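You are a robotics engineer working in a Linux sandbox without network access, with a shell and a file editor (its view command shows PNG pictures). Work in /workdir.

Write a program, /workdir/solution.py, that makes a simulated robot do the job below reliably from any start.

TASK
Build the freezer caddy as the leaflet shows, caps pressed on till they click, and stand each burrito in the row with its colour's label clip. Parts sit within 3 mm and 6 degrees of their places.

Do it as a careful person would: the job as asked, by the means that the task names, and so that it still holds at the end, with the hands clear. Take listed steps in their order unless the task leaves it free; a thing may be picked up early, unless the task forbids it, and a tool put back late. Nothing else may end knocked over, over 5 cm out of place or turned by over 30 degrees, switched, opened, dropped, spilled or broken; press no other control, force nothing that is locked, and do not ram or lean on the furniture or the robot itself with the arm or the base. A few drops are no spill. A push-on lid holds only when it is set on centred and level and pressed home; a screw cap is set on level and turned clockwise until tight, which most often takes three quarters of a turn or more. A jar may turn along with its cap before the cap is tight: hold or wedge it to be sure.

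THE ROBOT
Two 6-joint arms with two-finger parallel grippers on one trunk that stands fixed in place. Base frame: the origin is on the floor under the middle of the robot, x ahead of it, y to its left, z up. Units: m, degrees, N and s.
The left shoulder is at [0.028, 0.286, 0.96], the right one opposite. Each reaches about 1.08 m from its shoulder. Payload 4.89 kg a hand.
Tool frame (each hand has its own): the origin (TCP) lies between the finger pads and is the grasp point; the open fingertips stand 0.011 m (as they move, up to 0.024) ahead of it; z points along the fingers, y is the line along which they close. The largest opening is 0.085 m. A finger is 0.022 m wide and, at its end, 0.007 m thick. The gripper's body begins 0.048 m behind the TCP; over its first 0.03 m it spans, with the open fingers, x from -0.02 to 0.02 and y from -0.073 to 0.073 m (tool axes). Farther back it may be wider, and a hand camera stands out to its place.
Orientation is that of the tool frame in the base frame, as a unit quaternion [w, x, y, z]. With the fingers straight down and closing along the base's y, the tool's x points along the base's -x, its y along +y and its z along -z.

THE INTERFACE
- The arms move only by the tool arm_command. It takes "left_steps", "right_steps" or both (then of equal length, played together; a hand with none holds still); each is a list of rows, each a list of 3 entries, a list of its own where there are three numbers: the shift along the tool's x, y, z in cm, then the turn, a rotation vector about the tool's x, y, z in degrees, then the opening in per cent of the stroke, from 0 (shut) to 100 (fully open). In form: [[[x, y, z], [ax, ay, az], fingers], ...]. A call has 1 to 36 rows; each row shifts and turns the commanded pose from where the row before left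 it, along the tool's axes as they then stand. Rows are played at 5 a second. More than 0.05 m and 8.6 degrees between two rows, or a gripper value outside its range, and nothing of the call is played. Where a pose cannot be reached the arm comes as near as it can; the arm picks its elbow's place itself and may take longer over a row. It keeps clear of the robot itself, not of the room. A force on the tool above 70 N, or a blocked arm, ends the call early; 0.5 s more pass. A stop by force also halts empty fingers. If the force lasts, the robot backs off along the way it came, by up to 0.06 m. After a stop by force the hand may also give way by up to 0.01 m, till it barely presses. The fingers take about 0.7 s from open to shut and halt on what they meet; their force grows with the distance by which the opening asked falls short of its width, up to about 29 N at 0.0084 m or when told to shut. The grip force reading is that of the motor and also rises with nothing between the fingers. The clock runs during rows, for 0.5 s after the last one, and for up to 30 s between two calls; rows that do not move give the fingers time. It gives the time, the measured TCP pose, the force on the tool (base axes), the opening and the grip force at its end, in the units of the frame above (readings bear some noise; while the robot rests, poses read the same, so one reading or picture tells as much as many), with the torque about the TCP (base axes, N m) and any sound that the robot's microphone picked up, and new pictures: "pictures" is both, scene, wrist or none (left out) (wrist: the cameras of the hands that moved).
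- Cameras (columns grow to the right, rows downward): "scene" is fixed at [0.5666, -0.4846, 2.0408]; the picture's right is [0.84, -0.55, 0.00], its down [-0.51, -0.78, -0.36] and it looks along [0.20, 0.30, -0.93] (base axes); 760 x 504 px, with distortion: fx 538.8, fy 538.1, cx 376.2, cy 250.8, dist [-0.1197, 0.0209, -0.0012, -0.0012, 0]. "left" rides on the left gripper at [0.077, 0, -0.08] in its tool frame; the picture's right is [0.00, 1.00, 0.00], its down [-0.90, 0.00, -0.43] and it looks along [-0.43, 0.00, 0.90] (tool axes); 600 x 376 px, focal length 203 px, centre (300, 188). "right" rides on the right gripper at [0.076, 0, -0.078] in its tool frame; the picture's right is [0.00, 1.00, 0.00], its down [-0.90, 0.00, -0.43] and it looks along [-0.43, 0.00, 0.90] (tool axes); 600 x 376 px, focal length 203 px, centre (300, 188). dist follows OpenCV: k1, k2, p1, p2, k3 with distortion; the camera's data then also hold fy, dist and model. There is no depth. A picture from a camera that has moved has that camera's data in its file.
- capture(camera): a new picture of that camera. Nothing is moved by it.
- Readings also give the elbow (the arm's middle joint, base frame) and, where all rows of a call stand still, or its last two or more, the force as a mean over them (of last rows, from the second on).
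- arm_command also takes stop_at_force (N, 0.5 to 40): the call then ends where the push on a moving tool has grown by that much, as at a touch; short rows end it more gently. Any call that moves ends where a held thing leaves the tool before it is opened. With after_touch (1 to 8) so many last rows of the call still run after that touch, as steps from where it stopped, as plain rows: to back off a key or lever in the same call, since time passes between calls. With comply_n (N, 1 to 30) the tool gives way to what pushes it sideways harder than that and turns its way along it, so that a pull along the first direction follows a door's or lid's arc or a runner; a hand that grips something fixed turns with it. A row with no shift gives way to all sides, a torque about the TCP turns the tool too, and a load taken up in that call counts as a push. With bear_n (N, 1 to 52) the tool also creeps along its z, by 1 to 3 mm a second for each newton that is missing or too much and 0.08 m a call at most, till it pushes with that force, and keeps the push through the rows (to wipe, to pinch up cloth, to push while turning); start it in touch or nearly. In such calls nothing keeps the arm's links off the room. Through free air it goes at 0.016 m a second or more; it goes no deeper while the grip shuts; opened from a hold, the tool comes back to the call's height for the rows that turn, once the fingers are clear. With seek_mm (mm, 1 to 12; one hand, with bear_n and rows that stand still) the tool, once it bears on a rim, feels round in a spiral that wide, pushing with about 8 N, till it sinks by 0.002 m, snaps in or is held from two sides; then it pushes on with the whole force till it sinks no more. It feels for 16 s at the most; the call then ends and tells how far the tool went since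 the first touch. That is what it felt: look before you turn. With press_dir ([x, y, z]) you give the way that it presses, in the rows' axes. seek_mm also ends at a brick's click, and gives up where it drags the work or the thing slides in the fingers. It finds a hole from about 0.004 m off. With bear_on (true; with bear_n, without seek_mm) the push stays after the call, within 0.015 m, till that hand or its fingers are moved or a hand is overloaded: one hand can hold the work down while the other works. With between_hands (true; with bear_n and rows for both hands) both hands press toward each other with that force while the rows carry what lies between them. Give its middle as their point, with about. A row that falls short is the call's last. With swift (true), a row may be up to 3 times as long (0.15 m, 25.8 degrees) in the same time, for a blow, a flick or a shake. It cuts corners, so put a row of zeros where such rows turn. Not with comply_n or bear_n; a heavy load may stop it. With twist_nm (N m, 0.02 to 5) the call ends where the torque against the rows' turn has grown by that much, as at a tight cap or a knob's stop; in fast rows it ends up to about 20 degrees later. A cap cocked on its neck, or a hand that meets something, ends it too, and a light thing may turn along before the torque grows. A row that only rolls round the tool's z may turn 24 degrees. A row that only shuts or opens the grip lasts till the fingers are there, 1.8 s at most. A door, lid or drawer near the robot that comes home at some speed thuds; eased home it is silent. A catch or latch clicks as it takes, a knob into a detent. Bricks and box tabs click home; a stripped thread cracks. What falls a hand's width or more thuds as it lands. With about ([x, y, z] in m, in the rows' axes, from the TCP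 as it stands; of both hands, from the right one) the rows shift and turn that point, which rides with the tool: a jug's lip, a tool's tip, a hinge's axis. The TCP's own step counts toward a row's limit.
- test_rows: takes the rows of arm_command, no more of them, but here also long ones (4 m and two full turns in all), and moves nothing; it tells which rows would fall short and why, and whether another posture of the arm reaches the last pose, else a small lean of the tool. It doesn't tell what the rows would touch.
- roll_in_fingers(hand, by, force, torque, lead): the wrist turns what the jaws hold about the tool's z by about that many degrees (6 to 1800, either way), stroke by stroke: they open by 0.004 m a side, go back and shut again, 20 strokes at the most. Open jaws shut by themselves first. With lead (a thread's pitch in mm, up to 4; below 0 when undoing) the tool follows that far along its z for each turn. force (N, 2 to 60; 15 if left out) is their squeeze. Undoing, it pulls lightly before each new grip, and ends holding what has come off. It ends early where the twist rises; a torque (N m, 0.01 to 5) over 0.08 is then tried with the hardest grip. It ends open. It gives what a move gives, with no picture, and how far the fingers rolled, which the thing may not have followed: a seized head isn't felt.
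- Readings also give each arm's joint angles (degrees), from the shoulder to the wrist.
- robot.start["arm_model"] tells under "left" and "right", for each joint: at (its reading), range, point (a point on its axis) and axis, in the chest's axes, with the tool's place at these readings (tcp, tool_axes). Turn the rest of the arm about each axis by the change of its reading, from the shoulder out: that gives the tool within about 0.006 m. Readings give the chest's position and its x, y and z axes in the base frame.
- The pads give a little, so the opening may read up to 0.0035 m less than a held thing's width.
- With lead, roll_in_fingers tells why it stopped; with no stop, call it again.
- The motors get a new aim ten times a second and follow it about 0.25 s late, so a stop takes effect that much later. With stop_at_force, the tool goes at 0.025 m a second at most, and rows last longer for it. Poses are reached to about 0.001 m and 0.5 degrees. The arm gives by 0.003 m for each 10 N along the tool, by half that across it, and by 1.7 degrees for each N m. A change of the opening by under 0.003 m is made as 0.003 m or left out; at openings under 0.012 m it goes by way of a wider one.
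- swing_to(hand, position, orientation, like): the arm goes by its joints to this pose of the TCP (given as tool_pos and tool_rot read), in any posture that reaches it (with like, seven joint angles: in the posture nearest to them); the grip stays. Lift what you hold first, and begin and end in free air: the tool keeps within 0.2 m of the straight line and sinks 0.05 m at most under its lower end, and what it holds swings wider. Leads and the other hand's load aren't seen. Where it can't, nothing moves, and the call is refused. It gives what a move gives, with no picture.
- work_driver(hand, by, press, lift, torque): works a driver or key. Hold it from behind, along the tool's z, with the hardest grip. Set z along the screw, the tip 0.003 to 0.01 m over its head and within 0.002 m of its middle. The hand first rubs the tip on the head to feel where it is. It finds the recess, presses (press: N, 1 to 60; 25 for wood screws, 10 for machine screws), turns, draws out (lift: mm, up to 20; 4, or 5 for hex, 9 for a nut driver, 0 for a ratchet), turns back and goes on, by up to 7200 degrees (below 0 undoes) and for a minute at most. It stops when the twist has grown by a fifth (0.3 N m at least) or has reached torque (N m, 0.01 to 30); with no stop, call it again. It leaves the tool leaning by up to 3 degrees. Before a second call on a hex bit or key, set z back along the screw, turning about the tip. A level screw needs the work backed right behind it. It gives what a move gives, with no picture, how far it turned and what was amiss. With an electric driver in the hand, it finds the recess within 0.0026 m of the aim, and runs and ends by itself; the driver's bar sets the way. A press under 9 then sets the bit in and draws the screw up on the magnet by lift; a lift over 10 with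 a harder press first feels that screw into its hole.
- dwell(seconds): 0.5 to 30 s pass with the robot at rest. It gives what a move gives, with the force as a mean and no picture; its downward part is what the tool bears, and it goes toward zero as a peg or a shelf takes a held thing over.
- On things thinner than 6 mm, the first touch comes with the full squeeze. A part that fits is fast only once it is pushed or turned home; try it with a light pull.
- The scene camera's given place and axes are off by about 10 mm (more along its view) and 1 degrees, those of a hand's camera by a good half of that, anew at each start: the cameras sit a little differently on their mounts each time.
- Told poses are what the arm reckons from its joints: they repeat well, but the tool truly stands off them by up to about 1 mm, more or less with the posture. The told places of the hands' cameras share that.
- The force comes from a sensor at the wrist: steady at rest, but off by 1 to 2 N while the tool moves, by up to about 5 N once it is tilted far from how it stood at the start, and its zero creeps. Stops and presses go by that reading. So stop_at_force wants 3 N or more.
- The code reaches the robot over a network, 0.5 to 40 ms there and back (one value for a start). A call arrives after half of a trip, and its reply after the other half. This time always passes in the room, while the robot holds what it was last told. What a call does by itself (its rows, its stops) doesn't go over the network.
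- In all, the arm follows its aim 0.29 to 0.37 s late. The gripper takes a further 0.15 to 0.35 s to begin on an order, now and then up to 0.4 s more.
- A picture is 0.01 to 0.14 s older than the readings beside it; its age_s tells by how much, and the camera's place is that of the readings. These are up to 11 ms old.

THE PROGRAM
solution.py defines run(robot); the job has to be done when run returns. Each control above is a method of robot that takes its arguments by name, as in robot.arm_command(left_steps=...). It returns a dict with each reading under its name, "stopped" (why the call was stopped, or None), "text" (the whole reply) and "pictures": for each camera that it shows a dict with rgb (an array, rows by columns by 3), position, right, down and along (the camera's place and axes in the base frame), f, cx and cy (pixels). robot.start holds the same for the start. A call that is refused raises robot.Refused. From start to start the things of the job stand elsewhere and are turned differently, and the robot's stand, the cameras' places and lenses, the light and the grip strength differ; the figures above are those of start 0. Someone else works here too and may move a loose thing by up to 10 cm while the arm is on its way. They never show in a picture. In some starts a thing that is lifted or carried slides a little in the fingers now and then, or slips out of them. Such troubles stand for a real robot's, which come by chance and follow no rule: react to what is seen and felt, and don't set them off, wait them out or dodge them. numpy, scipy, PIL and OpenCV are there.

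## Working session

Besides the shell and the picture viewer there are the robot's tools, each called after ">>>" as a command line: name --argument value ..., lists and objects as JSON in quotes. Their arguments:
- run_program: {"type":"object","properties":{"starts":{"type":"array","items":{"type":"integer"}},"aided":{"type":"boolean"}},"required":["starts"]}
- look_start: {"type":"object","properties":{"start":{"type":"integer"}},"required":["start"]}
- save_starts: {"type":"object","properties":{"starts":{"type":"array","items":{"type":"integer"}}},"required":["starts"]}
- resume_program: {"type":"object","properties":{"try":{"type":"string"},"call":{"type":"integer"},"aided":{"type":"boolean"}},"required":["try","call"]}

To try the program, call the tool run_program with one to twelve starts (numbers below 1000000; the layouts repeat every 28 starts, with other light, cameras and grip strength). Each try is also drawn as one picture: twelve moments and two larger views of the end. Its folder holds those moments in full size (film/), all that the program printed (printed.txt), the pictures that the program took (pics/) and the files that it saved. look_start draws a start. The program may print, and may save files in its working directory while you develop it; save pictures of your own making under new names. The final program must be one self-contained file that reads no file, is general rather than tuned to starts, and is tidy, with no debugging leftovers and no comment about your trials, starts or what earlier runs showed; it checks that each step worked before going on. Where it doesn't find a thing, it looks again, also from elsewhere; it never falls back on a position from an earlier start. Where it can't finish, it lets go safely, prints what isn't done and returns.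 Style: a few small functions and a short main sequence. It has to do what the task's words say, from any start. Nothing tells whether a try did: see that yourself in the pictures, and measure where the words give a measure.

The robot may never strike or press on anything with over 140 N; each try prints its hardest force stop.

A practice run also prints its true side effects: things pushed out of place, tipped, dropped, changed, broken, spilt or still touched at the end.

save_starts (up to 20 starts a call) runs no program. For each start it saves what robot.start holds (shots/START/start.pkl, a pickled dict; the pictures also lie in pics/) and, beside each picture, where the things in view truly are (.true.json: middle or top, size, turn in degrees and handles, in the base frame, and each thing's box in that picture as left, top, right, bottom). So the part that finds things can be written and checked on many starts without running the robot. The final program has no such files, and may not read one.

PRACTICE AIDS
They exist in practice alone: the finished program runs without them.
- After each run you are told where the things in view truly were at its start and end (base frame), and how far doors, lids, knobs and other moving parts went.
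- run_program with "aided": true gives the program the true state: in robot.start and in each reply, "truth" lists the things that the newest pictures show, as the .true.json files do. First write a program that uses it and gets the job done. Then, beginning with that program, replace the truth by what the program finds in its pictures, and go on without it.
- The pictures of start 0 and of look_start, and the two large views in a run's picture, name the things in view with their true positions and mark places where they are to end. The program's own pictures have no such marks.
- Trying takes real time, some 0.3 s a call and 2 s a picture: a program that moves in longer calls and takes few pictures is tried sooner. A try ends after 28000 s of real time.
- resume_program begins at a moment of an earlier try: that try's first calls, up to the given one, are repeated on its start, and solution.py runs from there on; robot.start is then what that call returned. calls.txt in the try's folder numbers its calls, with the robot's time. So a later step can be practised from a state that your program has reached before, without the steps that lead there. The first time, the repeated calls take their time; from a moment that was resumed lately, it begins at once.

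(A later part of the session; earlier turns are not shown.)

```bash
cd /workdir; ls -la . src dev; cat src/a_geometry.py src/b_shapes.py
```

```text
.:
total 48
drwxr-xr-x  9 agent agent 4096 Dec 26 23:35 .
drwxr-xr-x 22 root  root  4096 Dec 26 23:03 ..
drwxr-xr-x  2 agent agent 4096 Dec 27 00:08 dev
drwxr-xr-x  2 agent agent 4096 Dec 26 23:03 pics
drwxr-xr-x 20 agent agent 4096 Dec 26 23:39 runs
drwxr-xr-x 30 agent agent 4096 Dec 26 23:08 shots
-rw-r--r--  1 agent agent 7651 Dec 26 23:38 solution.py
drwxr-xr-x  2 agent agent 4096 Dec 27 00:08 src
drwxr-xr-x  3 agent agent 4096 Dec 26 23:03 start0
-rw-r--r--  1 agent agent  324 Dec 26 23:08 tr.py
drwxr-xr-x  2 agent agent 4096 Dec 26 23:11 v

dev:
total 284
drwxr-xr-x 2 agent agent 4096 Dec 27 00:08 .
drwxr-xr-x 9 agent agent 4096 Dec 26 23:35 ..
-rw-r--r-- 1 agent agent 2442 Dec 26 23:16 ba.py
-rw-r--r-- 1 agent agent 7349 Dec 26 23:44 cal.pkl
-rw-r--r-- 1 agent agent  357 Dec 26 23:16 cal3.pkl
-rw-r--r-- 1 agent agent 1913 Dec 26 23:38 collect.py
-rw-r--r-- 1 agent agent 1304 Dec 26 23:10 e1.py
-rw-r--r-- 1 agent agent 2245 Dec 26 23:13 e2.py
-rw-r--r-- 1 agent agent 3665 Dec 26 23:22 e3.py
-rw-r--r-- 1 agent agent 3220 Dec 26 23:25 e4.py
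-rw-r--r-- 1 agent agent 2003 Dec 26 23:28 e5.py
-rw-r--r-- 1 agent agent 1139 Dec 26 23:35 k2.py
-rw-r--r-- 1 agent agent  939 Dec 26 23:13 kin.py
-rw-r--r-- 1 agent agent 3442 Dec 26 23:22 lib0.py
-rw-r--r-- 1 agent agent  530 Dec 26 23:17 m1.py
-rw-r--r-- 1 agent agent 5031 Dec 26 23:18 m2.py
-rw-r--r-- 1 agent agent  811 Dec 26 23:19 m3.py
-rw-r--r-- 1 agent agent  651 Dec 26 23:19 m4.py
-rw-r--r-- 1 agent agent 1311 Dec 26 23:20 m5.py
-rw-r--r-- 1 agent agent 1151 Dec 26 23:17 meas.py
-rw-r--r-- 1 agent agent  793 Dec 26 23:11 mont.py
-rw-r--r-- 1 agent agent 3719 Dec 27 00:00 o1.txt
-rw-r--r-- 1 agent agent 3098 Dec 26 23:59 o2.txt
-rw-r--r-- 1 agent agent 3194 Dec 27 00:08 off.py
-rw-r--r-- 1 agent agent  893 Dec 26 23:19 par3.pkl
-rw-r--r-- 1 agent agent  573 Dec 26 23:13 t1.py
-rw-r--r-- 1 agent agent  780 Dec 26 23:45 t10.py
-rw-r--r-- 1 agent agent 2382 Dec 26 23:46 t11.py
-rw-r--r-- 1 agent agent  846 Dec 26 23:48 t12.py
-rw-r--r-- 1 agent agent 2038 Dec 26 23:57 t13.py
-rw-r--r-- 1 agent agent  615 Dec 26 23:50 t14.py
-rw-r--r-- 1 agent agent 1091 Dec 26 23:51 t15.py
-rw-r--r-- 1 agent agent  453 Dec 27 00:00 t16.py
-rw-r--r-- 1 agent agent  653 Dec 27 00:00 t17.py
-rw-r--r-- 1 agent agent 1694 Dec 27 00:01 t18.py
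-rw-r--r-- 1 agent agent 2803 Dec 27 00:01 t19.py
-rw-r--r-- 1 agent agent  338 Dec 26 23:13 t2.py
-rw-r--r-- 1 agent agent  500 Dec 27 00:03 t20.py
-rw-r--r-- 1 agent agent  976 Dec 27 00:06 t21.py
-rw-r--r-- 1 agent agent 1940 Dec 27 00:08 t22.py
-rw-r--r-- 1 agent agent  327 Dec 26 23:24 t3.py
-rw-r--r-- 1 agent agent  598 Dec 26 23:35 t4.py
-rw-r--r-- 1 agent agent 1209 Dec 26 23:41 t5.py
-rw-r--r-- 1 agent agent 1373 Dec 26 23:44 t6.py
-rw-r--r-- 1 agent agent  863 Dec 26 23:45 t7.py
-rw-r--r-- 1 agent agent 2310 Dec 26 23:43 t8.py
-rw-r--r-- 1 agent agent  166 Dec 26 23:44 t9.py
-rw-r--r-- 1 agent agent 4351 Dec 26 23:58 world0.pkl
-rw-r--r-- 1 agent agent 4351 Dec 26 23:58 world11.pkl
-rw-r--r-- 1 agent agent 4351 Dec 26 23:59 world14.pkl
-rw-r--r-- 1 agent agent 4351 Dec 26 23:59 world15.pkl
-rw-r--r-- 1 agent agent 4351 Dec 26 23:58 world18.pkl
-rw-r--r-- 1 agent agent 4351 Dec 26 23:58 world19.pkl
-rw-r--r-- 1 agent agent 4351 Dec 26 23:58 world22.pkl
-rw-r--r-- 1 agent agent 4351 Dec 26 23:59 world23.pkl
-rw-r--r-- 1 agent agent 4351 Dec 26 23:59 world26.pkl
-rw-r--r-- 1 agent agent 4351 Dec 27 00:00 world3.pkl
-rw-r--r-- 1 agent agent 4351 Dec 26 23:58 world9.pkl

src:
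total 48
drwxr-xr-x 2 agent agent  4096 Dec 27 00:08 .
drwxr-xr-x 9 agent agent  4096 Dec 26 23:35 ..
-rw-r--r-- 1 agent agent  2348 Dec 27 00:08 a_geometry.py
-rw-r--r-- 1 agent agent  8915 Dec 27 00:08 b_shapes.py
-rw-r--r-- 1 agent agent  5717 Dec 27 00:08 c_arm.py
-rw-r--r-- 1 agent agent 11818 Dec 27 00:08 d_vision.py
-rw-r--r-- 1 agent agent  3380 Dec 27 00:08 e_plan.py
"""Build the freezer caddy and fill it, with two arms and their hand cameras.

Lengths are in mm, angles in degrees, poses are 4 x 4 matrices in the robot's base frame.
The caddy's own frame lies on the counter under its middle: x to the right, y to the back.
"""
import heapq
from collections import namedtuple
from functools import lru_cache
from itertools import chain, islice, product

import cv2
import numpy as np
from numpy.linalg import inv, norm
from scipy.spatial.transform import Rotation


class Trouble(Exception):
    """A step did not work out."""


# ---------------------------------------------------------------- poses

def shift(x=0, y=0, z=0):
    pose = np.eye(4)
    pose[:3, 3] = x, y, z
    return pose


def turn(x=0, y=0, z=0):
    pose = np.eye(4)
    pose[:3, :3] = cv2.Rodrigues(np.radians([x, y, z]))[0]
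    return pose


def nudge(amounts):
    """The pose for six numbers: a shift and a rotation vector."""
    return shift(*amounts[:3]) @ turn(*amounts[3:])


def offset(a, b):
    """The six numbers that lead from pose a to pose b, in a's axes."""
    step = inv(a) @ b
    return np.r_[step[:3, 3], Rotation.from_matrix(step[:3, :3]).as_rotvec(degrees=True)]


def within(a, b, distance, angle):
    way = offset(a, b)
    return norm(way[:3]) <= distance and norm(way[3:]) <= angle


def turned(pose, motion):
    """The pose after a motion about its own origin, along the outer axes."""
    return shift(*pose[:3, 3]) @ motion @ shift(*-pose[:3, 3]) @ pose


def placed(pose, points):
    return points @ pose[:3, :3].T + pose[:3, 3]


STILL = np.eye(4)
DOWN = turn(y=180)  # fingers down, camera on the side of -x


def pointing(heading, tilt):
    """A tool orientation whose fingers lean by tilt toward heading."""
    return turn(z=heading) @ turn(y=-tilt) @ DOWN


class Frame:
    """A pose, given relative to whatever holds it."""

    def __init__(self, local, holder=None):
        self.local, self.holder = local, holder

    @property
    def pose(self):
        return self.holder.pose @ self.local if self.holder else self.local

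    def attach(self, holder):
        self.local, self.holder = inv(holder.pose) @ self.pose if holder else self.pose, holder


class Thing(Frame):
    def __init__(self, shape, local, holder=None):
        super().__init__(local, holder)
        self.shape = shape


# ---------------------------------------------------------------- shapes

def block(x, y, z):
    """The corners of a box; a side is a range, or a width about zero."""
    return np.array(list(product(*[s if np.ndim(s) else (-s / 2, s / 2) for s in (x, y, z)])), float)


def lathe(profile, x=0, y=0):
    angles = np.radians(np.arange(0, 360, 15))
    return np.array([(x + r * np.cos(a), y + r * np.sin(a), z) for r, z in profile for a in angles])


class Shape:
    """Convex pieces. Their boxes, with edges rounded off, stand in for them in tests of room and sight.

    Only the exact pieces are matched to pictures. The rests are the ways in which it can lie on the counter."""

    def __init__(self, name, colour, exact, rough=(), rounding=0, rests=(STILL,)):
        self.name, self.colour, self.rounding, self.rests = name, colour, rounding, rests
        self.exact, self.pieces = exact, [*exact, *rough]
        low, high = np.array([p.min(0) for p in self.pieces]), np.array([p.max(0) for p in self.pieces])
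        self.middles, self.halves = (low + high) / 2, (high - low) / 2
        self.corners = np.vstack(self.pieces)
        self.radius = norm(self.corners, axis=1).max()

    def distance(self, points):
        outside = abs(points[:, None] - self.middles) - self.halves + self.rounding
        return (norm(np.maximum(outside, 0), axis=2) + np.minimum(outside.max(2), 0)).min(1) - self.rounding

    def entry(self, eye, rays):
        """After how many of its lengths each ray meets each piece."""
        rays = np.where(abs(rays) < 1e-6, 1e-6, rays)[:, None]
        middle, half = (self.middles - eye) / rays, (self.halves - self.rounding / 6) / abs(rays)
        near, far = (middle - half).max(2), (middle + half).min(2)
        return np.where((near < far) & (far > 0), near, np.inf)

    @lru_cache(None)
    def balls(self):
        """Balls that fill the shape, as rows of x, y, z and radius."""
        balls = []
        for middle, half in zip(self.middles, self.halves):
            radius = half.min()
            axes = [np.linspace(radius - h, h - radius, int(np.ceil(2 * (h - radius) / max(radius, 6))) + 1)
                    for h in half]
            balls += [(*(middle + p), radius) for p in product(*axes)]
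            balls += [(*(middle + p), self.rounding) for p in block(*2 * (half - self.rounding))]
        return np.unique(np.round(balls, 2), axis=0)


def clearance(movers, obstacles):
    """The least distance between two sets of things, up to 40 mm."""
    centres = np.vstack([placed(mover.pose, mover.shape.balls()[:, :3]) for mover in movers])
    radii = np.concatenate([mover.shape.balls()[:, 3] for mover in movers])
    least = 40
    for thing in obstacles:
        pose = thing.pose
        near = norm(centres - pose[:3, 3], axis=1) < thing.shape.radius + radii + max(least, 0)
        if near.any():
            least = min(least, (thing.shape.distance((centres[near] - pose[:3, 3]) @ pose[:3, :3]) - radii[near]).min())
    return least


# ---------------------------------------------------------------- the robot's shapes

OPEN = 85
PAD = [(10.8, -38), (10.8, -4), (9.5, -0.9), (6.5, 0.4)]  # half of a finger's outline, back from its tip
FOREARM = Shape("forearm", "", [block(80, 80, (0, 435))], rounding=40)
WRIST_BEAM = Shape("wrist", "", [block(84, 230, 84)], rounding=38)
WRIST_JOINT = Shape("wrist", "", [block((-58, 142), 84, 84)], rounding=34)
PALM = Shape("palm", "", [block(78, 78, (-300, -74))], rounding=30)
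FITTINGS = Shape("camera and plug", "", [block((35, 100), 42, (-118, -72)), block((-57, -26), 38, (-122, -74))])


def fingertip(gap):
    """How far the fingertips stand ahead of the tool point."""
    return np.sqrt(57 ** 2 - (gap / 2 - 5.7) ** 2) - 32.5


@lru_cache(None)
def fingers(gap):
    half, tip = gap / 2 + 0.3, fingertip(gap)
    pads = [np.array([(side * x, s * y, tip + z) for x, z in PAD for side in (-1, 1) for y in (half, half + 6.4)])
            for s in (-1, 1)]
    links = [block(40, max(gap + 62, 124), (-80, tip - 66))]
    for s in (-1, 1):
        links += [block(15, (s * (half + 6), s * (half + 12)), (tip - 38, tip - 6)),
                  block(34, (s * half * 0.75, s * (half + 27)), (tip - 51, tip - 39)),
                  block(39, (s * half * 0.4, s * (half + 36)), (tip - 66, tip - 51))]
    return Shape("fingers", "black", pads, links)


# ---------------------------------------------------------------- the kit

Grasp = namedtuple("Grasp", "pose width opening cost")


def grasp(point, heading, tilt, beyond, width, opening, cost=0):
    """A grasp whose fingertips reach this far beyond a point of the part."""
    return Grasp(shift(*point) @ pointing(heading, tilt) @ shift(z=beyond - fingertip(width)), width, opening, cost)


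class Part(Shape):
    """A shape to be put into the caddy.

    twins are the turns that leave it as it is, drops the heights from which it may slide home by itself."""

    def __init__(self, name, colour, exact, rests, twins, grasps, rounding=0, drops=(0,)):
        super().__init__(name, colour, exact, rounding=rounding, rests=rests)
        self.twins, self.grasps, self.drops = twins, grasps, drops


HALF_TURN = [STILL, turn(z=180)]
ANY_TURN = [turn(z=angle) for angle in range(0, 360, 10)]


def panel(name, colour, length, ears=0):
    pieces = [block(length, 4, 60)] + [block(length + 2 * ears, 4, (10.5, 30))] * (ears > 0)
    grasps = [grasp((x, 0, 16), 0, tilt, 14, 4, 21, abs(x) / 3) for tilt in range(-45, 46, 15)
              for x in (0, -6, 6, -14, 14, -44, 44, -56, 56) if abs(x) < length / 2 - 20]
    return Part(name, colour, pieces, [shift(z=38), shift(z=2) @ turn(x=90)], HALF_TURN, grasps)


def cap():
    grasps = [grasp((0, 0, -5 + 11 * abs(np.sin(np.radians(tilt)))), 0, tilt, 0, 24, 38)
              for tilt in (0, 10, 20, 30, 40, 50, -15, -30)]
    profile = [(11, -8), (12, -7), (12, 5), (11.2, 7.1), (9, 8)]
    return Part("cap", "black", [lathe(profile)], [shift(z=8)], ANY_TURN[::2], grasps, rounding=4)


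def clip(colour):
    by_faces = [grasp((0, 0, 7), 0, tilt, 9, 10, 22) for tilt in (0, 15, 30, 45, -15, -30)]
    by_ends = [grasp((0, y, z), heading, tilt * heading / 90, 0, 40, 54, 15) for heading in (90, -90)
               for y, z, tilt in ((0, 3, 0), (3, 6, 20), (2, 4, 35), (-4.5, 2, 45), (-3, 0, 90), (-4.5, 0, 135))]
    rests = [shift(z=17), shift(z=5) @ turn(x=90)]
    return Part(colour + " clip", colour, [block(40, 10, 34)], rests, HALF_TURN, by_faces + by_ends, drops=(0, 4, 8))


def burrito(colour):
    roll = lathe([(r, z * end) for r, z in ((21, 38), (19, 46), (14.5, 52), (8, 55)) for end in (-1, 1)])
    grasps = [grasp((0, 0, z), 0, tilt * side, beyond, 42, 52, abs(z - 30) / 4 + 12 - beyond)
              for z in (35, 30, 15) for tilt in (35, 45, 60, 90) for side in (1, -1) for beyond in (12, 5)]
    twins = [twin @ end for twin in ANY_TURN for end in (STILL, turn(x=180))]
    return Part(colour + " burrito", colour, [roll], [shift(z=21) @ turn(x=90)], twins, grasps, 19, (0, 8, 16, 24))


COUNTER = 910  # its height
CORNERS = list(product((-1, 1), (1, -1)))
SLOTS = (75, 25, -25, -75)
TOP = Shape("counter", "", [block(3000, 3000, (-100, 0))])
LEAFLET = Shape("leaflet", "paper", [block(420, 2, (0, 297))])
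LEAFLET_FOOT = Shape("leaflet", "paper", [block(420, (0, 170), (0, 2))])
RACK = Shape("rack", "wood", [block(90, 200, (0, 8))] + [block(90, (y - 8, y + 8), (8, 31)) for y in SLOTS])
BASE = Shape("base", "grey", [block(199.6, 143.6, (0, 12))]
             + [block((76.2 * x, 91.8 * x), (48.3 * y, 63.7 * y), (12, 72)) for x, y in CORNERS]
             + [lathe([(4, 72), (4, 77), (3.5, 79), (2, 80.5)], 86 * x, 58 * y) for x, y in CORNERS])
SIDE_PANEL, END_PANEL = panel("side panel", "blue", 161), panel("end panel", "blue", 105)
SHORT_DIVIDER, LONG_DIVIDER = panel("short divider", "white", 107, 10.5), panel("long divider", "white", 163, 10.5)
CAP = cap()
RED_CLIP, GREEN_CLIP = clip("red"), clip("green")
RED_BURRITO, GREEN_BURRITO = burrito("red"), burrito("green")

# The leaflet's steps: what goes where in the caddy's frame.
STEPS = ([(SIDE_PANEL, shift(0, y, 42)) for y in (56, -56)]
         + [(END_PANEL, shift(x, 0, 42) @ turn(z=90)) for x in (84, -84)]
         + [(SHORT_DIVIDER, shift(x, 0, 42) @ turn(z=90)) for x in (-28, 28)]
         + [(LONG_DIVIDER, shift(0, 0, 42))]
         + [(CAP, shift(86 * x, 58 * y, 80.5)) for x, y in CORNERS]
         + [(RED_CLIP, shift(0, -56, 73)), (GREEN_CLIP, shift(0, 56, 73))]
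         + [(RED_BURRITO, shift(x, -28, 67)) for x in (56, 0, -56)]
         + [(GREEN_BURRITO, shift(x, 28, 67)) for x in (-56, 0, 56)])

# Large things are looked for first, since a part of one could pass for a small one.
SEARCH_ORDER = ([RACK] * 2 + [SIDE_PANEL] * 2 + [END_PANEL] * 2 + [LONG_DIVIDER] + [SHORT_DIVIDER] * 2
                + [RED_BURRITO] * 3 + [GREEN_BURRITO] * 3 + [RED_CLIP, GREEN_CLIP] + [CAP] * 4)
```

```bash
cd /workdir; cat src/c_arm.py src/e_plan.py
```

```text
# ---------------------------------------------------------------- arms

UPPER, FORE, WRIST, SIDE, HAND = 425, 392, 100, 134, 242  # link lengths


def camera_pose(picture):
    pose = shift(*np.multiply(picture["position"], 1000))
    axes = np.column_stack([picture[key] for key in ("right", "down", "along")])
    pose[:3, :3] = Rotation.from_matrix(axes).as_matrix()
    return pose


class Arm:
    """One arm: its readings, its kinematics and its moves.

    A posture is (heading, shoulder, elbow, hand pitch, hand lean, hand spin)."""

    def __init__(self, robot, name):
        self.robot, self.name, self.side = robot, name, 1 if name == "left" else -1
        self.foot = shift(60, 420 * self.side, 960)
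        self.home = shift(450, 380 * self.side, 1200) @ DOWN
        self.opening, self.held, self.cast = OPEN, None, None
        self.read(robot.start)
        self.told_mount = inv(self.pose) @ camera_pose(robot.start["pictures"][name])
        self.mount = Frame(self.told_mount)

    def read(self, reply):
        w, x, y, z = reply[self.name + "_tool_rot"]
        self.pose = shift(*np.multiply(reply[self.name + "_tool_pos"], 1000))
        self.pose[:3, :3] = Rotation.from_quat([x, y, z, w]).as_matrix()
        self.gap = reply[self.name + "_finger_gap"] * 1000
        self.force = np.array(reply[self.name + "_wrist_force"])
        self.stopped, self.heard = reply["stopped"], str(reply.get("heard", ""))

    def posture(self, pose):
        wrist = placed(inv(self.foot) @ pose, np.array([0, 0, -HAND]))
        out = np.sqrt(max(wrist[0] ** 2 + wrist[1] ** 2 - SIDE ** 2, 1))
        heading = np.degrees(np.arctan2(wrist[1], wrist[0]) + self.side * np.arctan2(SIDE, out))
        hand = turn(z=-heading) @ pose @ DOWN
        pitch, lean = np.arctan2(hand[0, 2], hand[2, 2]), -np.arcsin(np.clip(hand[1, 2], -1, 1))
        spin = np.arctan2(hand[1, 0], hand[1, 1])
        out, up = out - WRIST * np.cos(pitch), wrist[2] + WRIST * np.sin(pitch)
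        elbow = np.arccos(np.clip((out ** 2 + up ** 2 - UPPER ** 2 - FORE ** 2) / (2 * UPPER * FORE), -1, 1))
        shoulder = np.arctan2(out, up) - np.arctan2(FORE * np.sin(elbow), UPPER + FORE * np.cos(elbow))
        return np.r_[heading, np.degrees([shoulder, elbow, pitch, lean, spin])]

    def links(self, posture):
        """The poses of forearm, wrist and tool."""
        heading, shoulder, elbow, pitch, lean, spin = posture
        forearm = self.foot @ turn(z=heading) @ turn(y=shoulder) @ shift(z=UPPER) @ turn(y=elbow)
        wrist = forearm @ shift(0, -self.side * SIDE, FORE) @ turn(y=pitch - shoulder - elbow)
        return forearm, wrist, wrist @ shift(WRIST) @ turn(x=lean) @ turn(z=spin) @ DOWN @ shift(z=HAND)

    def body(self, posture, gap):
        """The arm's parts, the fingers first."""
        forearm, wrist, tool = self.links(posture)
        return [Thing(fingers(round(gap)), tool), Thing(FITTINGS, tool), Thing(PALM, tool), Thing(WRIST_JOINT, wrist),
                Thing(WRIST_BEAM, wrist @ shift(y=self.side * SIDE / 2)), Thing(FOREARM, forearm)]

    def reaches(self, pose):
        _, _, elbow, _, lean, spin = self.posture(pose)
        return 13 < elbow < 150 and abs(lean) < 70 and abs(spin) < 168

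    def strain(self, pose):
        """How awkward a pose is for the arm."""
        _, _, elbow, _, _, spin = self.posture(pose)
        tilt, roll = np.degrees(np.arccos(np.clip(-pose[2, 2], -1, 1))), abs(np.degrees(np.arcsin(pose[2, 1])))
        return tilt / 3 + roll + max(28 - elbow, 0) + abs(spin) / 20 + max(abs(spin) - 130, 0) / 2

    def looking(self, target, orientation, distance):
        """The tool pose that shows a target from this distance, or from as near as the arm reaches."""
        sight = orientation[:3, :3] @ [-0.14, 0, 0.99]
        pose = shift(*target - distance * sight) @ orientation @ shift(*-self.told_mount[:3, 3])
        toward_shoulder = (self.foot - pose)[:3, 3] / 100
        poses = [shift(*toward_shoulder[:2] * back) @ pose for back in range(40)]
        return next(filter(self.reaches, poses), None)

    def arc(self, postures):
        """Tool poses, a row apart, along a path that is straight in the joints."""
        poses = []
        for a, b in zip(postures, postures[1:]):
            change = abs(b - a)
            count = int(max(change[:3].sum() / 3.5, norm(change[3:]) / 6.5 + change[0] / 8)) + 1
            poses += [self.links(a + (b - a) * i / count)[2] for i in range(1, count + 1)]
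        return poses

    def play(self, rows, **options):
        for first in range(0, len(rows), 36):
            self.read(self.robot.arm_command(**{self.name + "_steps": rows[first:first + 36]}, **options))
            if self.stopped:
                return

    def follow(self, poses, step=45, rest=1, **options):
        """Move through these poses in straight lines."""
        rows, here, fingers = [], self.pose, self.opening / OPEN * 100
        for goal in poses:
            way = offset(here, goal)
            count = int(max(norm(way[:3]) / step, norm(way[3:]) / 8.3)) + 1
            for i in range(count):
                stride = turn(*way[3:] * i / count)[:3, :3].T @ way[:3] / count
                rows.append([list(stride / 10), list(way[3:] / count), fingers])
            here = goal
        self.play(rows + [[[0, 0, 0], [0, 0, 0], fingers]] * rest, **options)

    def settle(self, pose):
        """Move to a pose nearby, as exactly as the arm can."""
        for _ in range(3):
            if not within(self.pose, pose, 0.6, 0.35):
                self.follow([pose], step=20)

    def grip(self, opening):
        self.opening = opening
        self.play([[[0, 0, 0], [0, 0, 0], opening / OPEN * 100]])


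# ---------------------------------------------------------------- planning

Hold = namedtuple("Hold", "cost arm grasp pose tool lift")  # pose is the part's, turned to suit the grasp
BACK = 80  # the straight way to a grasp and from it


def headroom(shape, pose, obstacles, margin):
    """How far a part has to rise from this pose to be clear of everything."""
    return next((lift for lift in range(10, 150, 5)
                 if clearance([Thing(shape, shift(z=lift) @ pose)], obstacles) >= margin), 150)


def room(arm, tool, gap, obstacles):
    """The arm's clearance in a pose; its larger parts are known less exactly than the fingers."""
    hand, *links = arm.body(arm.posture(tool), gap)
    return min(clearance([hand], obstacles), clearance(links, obstacles) - 5)


def stances(shape, pose, arms, grasps, lift, drops, skews):
    """The holds on a part that the arms can reach."""
    for arm, grasp, twin in product(arms, grasps, shape.twins):
        level = pose @ twin @ grasp.pose
        if level[2, 2] > -0.45 or abs(level[2, 1]) > (0.52 if shape.rounding > 10 else 0.2):
            continue
        for drop, skew in product(drops, skews):
            swivel = turned(level @ shift(z=15), turn(z=skew)) @ shift(z=-15) @ inv(level) if skew else STILL
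            tool = shift(z=drop) @ swivel @ level
            if all(map(arm.reaches, (tool, shift(z=lift - drop) @ tool, tool @ shift(z=-BACK)))):
                opened = grasp._replace(opening=min(grasp.opening + abs(skew), OPEN))
                yield Hold(grasp.cost + arm.strain(tool) + drop + abs(skew), arm, opened, tool @ inv(grasp.pose), tool,
                           lift - drop)


def holds(shape, pose, arms, grasps, obstacles, lift, drops=(0,), skews=(0,)):
    """The holds that touch nothing on the way in and out, the best first."""
    queue = [(hold.cost, index, False, hold)
             for index, hold in enumerate(stances(shape, pose, arms, grasps, lift, drops, skews))]
    heapq.heapify(queue)
    while queue:
        cost, index, checked, hold = heapq.heappop(queue)
        if checked:
            yield hold._replace(cost=cost)
            continue
        tool, opening, least = hold.tool, hold.grasp.opening, 40
        for where, gap in ((tool, opening), (tool, hold.grasp.width), (tool @ shift(z=-25), opening),
                           (tool @ shift(z=-50), opening), (tool @ shift(z=-BACK), OPEN),
                           (shift(z=hold.lift / 2) @ tool, hold.grasp.width)):
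            if least > 1:
                least = min(least, room(hold.arm, where, gap, obstacles))
        if least > 1:
            heapq.heappush(queue, (cost + 4 * max(6 - least, 0), index, True, hold))


def direct(shape, start, goal, arms, obstacles, drops=(0,), skews=(0,)):
    """The best pair of holds, with one grasp, for taking a part at start and leaving it at goal."""
    lift, hover = headroom(shape, start, obstacles, 5), headroom(shape, goal, obstacles, 16)
    best, least = None, np.inf
    for take in islice(holds(shape, start, arms, shape.grasps, obstacles, lift, skews=skews), 60):
        if take.cost >= least:
            break
        leave = next(holds(shape, goal, [take.arm], [take.grasp], obstacles, hover, drops), None)
        if leave and take.cost + leave.cost < least:
            best, least = (take, leave), take.cost + leave.cost
    return best
```

```bash
cd /workdir; cat src/d_vision.py
```

```text
# ---------------------------------------------------------------- seeing

CELL = 3


def every(*tests):
    return np.clip(np.min(tests, axis=0), 0, 1)


def surround(image):
    return np.maximum(cv2.medianBlur(np.clip(image * 100, 0, 255).astype("u1"), 121) / np.float32(100), 0.85)


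def band(light, r, b):
    return every((-b - 0.06) / 0.07, (0.14 - abs(r)) / 0.06, (light - 0.55) / 0.2)


LIKENESS = {
    "grey": lambda light, r, b: every((b - r) / 0.14, (0.42 - b + r) / 0.1, (1 - light) / 0.15),
    "black": lambda light, r, b: every((0.75 - light) / 0.3, (0.25 - abs(b)) / 0.1, (0.25 - abs(r)) / 0.1),
    "blue": lambda light, r, b: every((b - r - 0.2) / 0.2, b / 0.1),
    "white": lambda light, r, b: every((light + b - r - surround(light + b - r)) / 0.3, (0.35 - abs(b - r)) / 0.1, (b + 0.15) / 0.1),
    "paper": lambda light, r, b: every((light - 0.3) / 0.3),
    "wood": lambda light, r, b: every((-b - 0.08) / 0.12, r / 0.1, (0.55 - r) / 0.1),
    "red": lambda light, r, b: every((r - 0.1) / 0.15, (b + r / 4 + 0.15) / 0.1) + band(light, r, b),
    "green": lambda light, r, b: every((-r - 0.08) / 0.12, (-b - 0.03) / 0.1) + band(light, r, b),
}
CONTRAST = {
    "grey": lambda light, r, b: -2 * light,
    "black": lambda light, r, b: -light,
    "blue": lambda light, r, b: 2 * (b - r),
    "white": lambda light, r, b: 2 * (light + b - r),
    "paper": lambda light, r, b: -8 * r,
    "wood": lambda light, r, b: 2 * (r - b),
    "red": lambda light, r, b: 2 * np.minimum(r, 0.5),
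    "green": lambda light, r, b: 2 * np.minimum(-r, 0.4),
}


def sample(image, pixels):
    pixels = pixels.astype("f4")
    return cv2.remap(image, pixels[..., 0], pixels[..., 1], cv2.INTER_LINEAR, borderMode=cv2.BORDER_REPLICATE)


class View(Frame):
    """A picture from a hand camera; its pose is that of the tool."""

    def __init__(self, arm, picture, robot_parts):
        super().__init__(arm.pose)
        self.mount = arm.mount
        self.focal, self.centre = picture["f"], np.array([picture["cx"], picture["cy"]]) - 0.5
        self.robot_parts = robot_parts + [Thing(fingers(round(arm.gap)), STILL, self)]
        self.rgb = picture["rgb"].astype("f4")
        self.size = np.array(self.rgb.shape[1::-1])
        if arm.cast is None:
            arm.cast = np.median(self.rgb[60:200, 150:450], axis=(0, 1))
        light = self.rgb @ np.float32([0.299, 0.587, 0.114])
        self.light = light / np.percentile(light[:200], 70)
        red, green, blue = cv2.split(cv2.GaussianBlur(self.rgb, (0, 0), 0.7) / arm.cast)
        level = (red + green + blue) / 3 + 0.03
        self.redness, self.blueness = (red - green) / level, (blue - green) / level

    @lru_cache(400)
    def likeness(self, colour):
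        """From 0 to 1 for each pixel; the counter's own colour is the neutral one."""
        return np.minimum(LIKENESS[colour](self.light, self.redness, self.blueness), 1)

    @lru_cache(400)
    def channel(self, colour):
        """A picture in which things of this colour stand out brightly."""
        return CONTRAST[colour](self.light, self.redness, self.blueness)

    @property
    def camera(self):
        return self.pose @ self.mount.local

    def project(self, pose, points):
        seen = placed(inv(self.camera) @ pose, points)
        return seen[..., :2] / np.maximum(seen[..., 2:], 5) * self.focal + self.centre

    def cover(self, things):
        """The pixels that these things cover."""
        mask = np.zeros(self.rgb.shape[:2], "u1")
        for thing in things:
            for piece in thing.shape.pieces:
                if placed(inv(self.camera) @ thing.pose, piece)[:, 2].min() > 0:
                    cv2.fillConvexPoly(mask, cv2.convexHull(self.project(thing.pose, piece).round().astype("i4")), 1)
        return mask

    def depths(self, thing, pixels):
        """How far along the view each piece of a thing lies at these pixels."""
        camera = inv(thing.pose) @ self.camera
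        rays = np.c_[(pixels - self.centre) / self.focal, np.ones(len(pixels))]
        return thing.shape.entry(camera[:3, 3], rays @ camera[:3, :3].T)

    def outline(self, thing, others):
        """Points of a thing that show on its outline, and the outline's normals in the picture."""
        points, normals, owners = [np.zeros((0, 3))], [np.zeros((0, 2))], [np.zeros(0, int)]
        to_camera = inv(self.camera) @ thing.pose
        for index, piece in enumerate(thing.shape.exact):
            if placed(to_camera, piece)[:, 2].min() < 15:
                continue
            pixels = self.project(thing.pose, piece)
            hull = cv2.convexHull(pixels.astype("f4"), returnPoints=False)[:, 0]
            hull = np.r_[hull, hull[0]]
            sides = np.diff(pixels[hull], axis=0)
            run = np.r_[0, np.cumsum(norm(sides, axis=1))]
            place = np.interp(np.arange(1, run[-1], max(2.5, run[-1] / 160)), run, np.arange(len(run)))
            side, share = place.astype(int), place[:, None] % 1
            points.append(piece[hull[side]] * (1 - share) + piece[hull[side + 1]] * share)
            normals.append(sides[side, ::-1] * [1, -1] / np.diff(run)[side, None])
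            owners.append(np.full(len(side), index))
        points, normals, owners = np.vstack(points), np.vstack(normals), np.concatenate(owners)
        pixels, depth = self.project(thing.pose, points), placed(to_camera, points)[:, 2]
        own = self.depths(thing, pixels + 2 * normals)
        own[np.arange(len(own)), owners] = np.inf
        shown = np.isinf(own.min(1)) & (abs(pixels - self.size / 2) < self.size / 2 - 6).all(1)
        for other in others + self.robot_parts:
            if other is not thing and shown.any():
                behind = np.inf if other.shape.colour == thing.shape.colour else depth[shown] - 1
                inner, outer = (self.depths(other, (pixels + out * normals)[shown]).min(1) for out in (-2, 2.5))
                shown[shown] = (inner >= depth[shown] - 1) & (outer >= behind)
        return points[shown], normals[shown]

    def edges(self, thing, others, reach):
        """Outline points and normals, where the picture shows their edge, and whether it does."""
        points, normals = self.outline(thing, others)
        pixels = self.project(thing.pose, points)
        if not len(points):
            return points, normals, pixels, np.zeros(0, bool)
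        along = np.arange(-reach - 1, reach + 1.1, 0.25)
        lines = pixels[:, None] + along[:, None] * normals[:, None]
        image = self.channel(thing.shape.colour)
        profile = sum(sample(image, lines + (aside * normals[:, ::-1] * [1, -1])[:, None]) for aside in (-1, 0, 1)) / 3
        fall = profile[:, :-6] - profile[:, 6:]
        best = fall[:, 1:-1].argmax(1) + 1
        before, peak, after = (fall[np.arange(len(best)), best + i] for i in (-1, 0, 1))
        place = along[best + 3] + np.clip((after - before) / np.maximum(2 * peak - before - after, 1e-6) / 8, -.2, .2)
        seen = pixels + place[:, None] * normals
        like = sample(self.likeness(thing.shape.colour), (seen - 1.5 * normals)[None])[0]
        return points, normals, seen, (peak > 0.12) & (peak >= np.maximum(before, after)) & (like > 0.25)


def fit(sights, others, loose, reaches=(5, 3, 2, 1.5)):
    """Adjust the loose frames until the things' outlines lie on the pictures' edges.

    loose maps each frame to how far its six numbers may be off. Returns for each thing the share of its outline that matches."""
    start = [frame.local for frame in loose]
    spread = np.concatenate(list(loose.values()))
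    steps = np.diag(spread)[spread > 0]
    state = np.zeros(len(steps))

    def misses(state):
        for frame, local, amounts in zip(loose, start, (state @ steps).reshape(-1, 6)):
            frame.local = turned(local, nudge(amounts))
        return np.concatenate([((view.project(thing.pose, points) - seen) * normals).sum(1)
                               for view, thing, points, normals, seen, _ in edges])

    sights = list(sights)
    for reach in reaches:
        edges = [(view, thing, *view.edges(thing, others, reach)) for view, thing in sights]
        found = np.concatenate([edge[-1] for edge in edges])
        miss = misses(state)
        slopes = np.column_stack([misses(state + 0.01 * axis) - miss for axis in np.eye(len(state))]) / 0.01
        change = np.zeros(len(state))
        for _ in range(8):
            weighted = slopes.T * found / (1 + ((miss + slopes @ change) * 4 / reach) ** 2) / 0.8 ** 2
            change = -np.linalg.solve(weighted @ slopes + np.eye(len(state)), weighted @ miss + state)
        state += change
        miss = misses(state)
    good = found & (abs(miss) < 1.2)
    owners = np.concatenate([[id(thing)] * len(points) for _, thing, points, *_ in edges])
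    return {thing: good[owners == id(thing)].sum() / max((owners == id(thing)).sum(), 15) for _, thing in sights}


def occupancy(views, colour, known, corner, counts):
    """How well the views agree that each cell of a grid has this colour, where no known thing explains it."""
    votes = np.zeros((*counts[::-1], 2), "f4")
    for view in views:
        like = view.likeness(colour)
        same = [thing for thing in known if thing.shape.colour in (colour, "paper")] + view.robot_parts
        weight = np.maximum(like, 1 - view.cover(known)) * (1 - cv2.dilate(view.cover(same), np.ones((7, 7))))
        ballot = cv2.merge([like * weight, weight])
        lens = np.array([[view.focal, 0, view.centre[0]], [0, view.focal, view.centre[1]], [0, 0, 1]])
        to_picture = lens @ (inv(view.camera) @ corner)[:3] * [CELL, CELL, CELL, 1]
        for level, layer in enumerate(votes):
            plane = np.c_[to_picture[:, :2], to_picture[:, 2:] @ [level, 1]]
            layer += cv2.warpPerspective(ballot, plane, counts[:2], flags=cv2.INTER_LINEAR | cv2.WARP_INVERSE_MAP)
    return (votes[..., 0] / (votes[..., 1] + 0.2)) ** 2


@lru_cache
def probes(shape, index):
    """Points in and beside a resting shape, with weights that count for and against it."""
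    rest = shape.rests[index]
    corners = placed(rest, shape.corners)
    low, high = corners.min(0) - [10, 10, 0], np.minimum(corners.max(0) + [10, 10, 0], [np.inf, np.inf, 66])
    points = np.random.default_rng(0).uniform(low, high, (9000, 3))
    distance = shape.distance(placed(inv(rest), points))
    inside, around = points[distance < 0][:200], points[(distance > 4) & (distance < 10)][:200]
    return np.r_[inside, around], np.r_[np.full(len(inside), 1 / len(inside)), np.full(len(around), -0.6 / len(around))]


def guesses(views, shape, known, site):
    """For each way in which a shape can rest, where on the counter it fits the colours best."""
    corner, counts = site @ shift(-660, -225), (440, 190, 23)
    volume = occupancy(views, shape.colour, known, corner, counts)
    for index, rest in enumerate(shape.rests):
        points, weights = probes(shape, index)
        inside = points[weights > 0]
        layer = volume[(inside[:12, 2] / CELL).astype(int)].mean(0)
        blur = inside[:, :2].std(0).min() / CELL + 0.3
        promise = cv2.GaussianBlur(layer, (0, 0), blur) - cv2.GaussianBlur(layer, (0, 0), 3 * blur)
        rows, columns = np.unravel_index(np.argsort(-promise, axis=None)[:1200], promise.shape)
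        found = []
        for yaw in np.arange(0, 180, 250 / shape.radius):
            x, y, z = (placed(turn(z=yaw), points) / CELL).round().astype(int).T
            cells = (z * counts[1] + y + rows[:, None]) * counts[0] + x + columns[:, None]
            scores = volume.take(cells, mode="clip") @ weights
            found.append((scores.max(), columns[scores.argmax()], rows[scores.argmax()], yaw))
        _, column, row, yaw = max(found)
        yield corner @ shift(column * CELL, row * CELL) @ turn(z=yaw) @ rest
```

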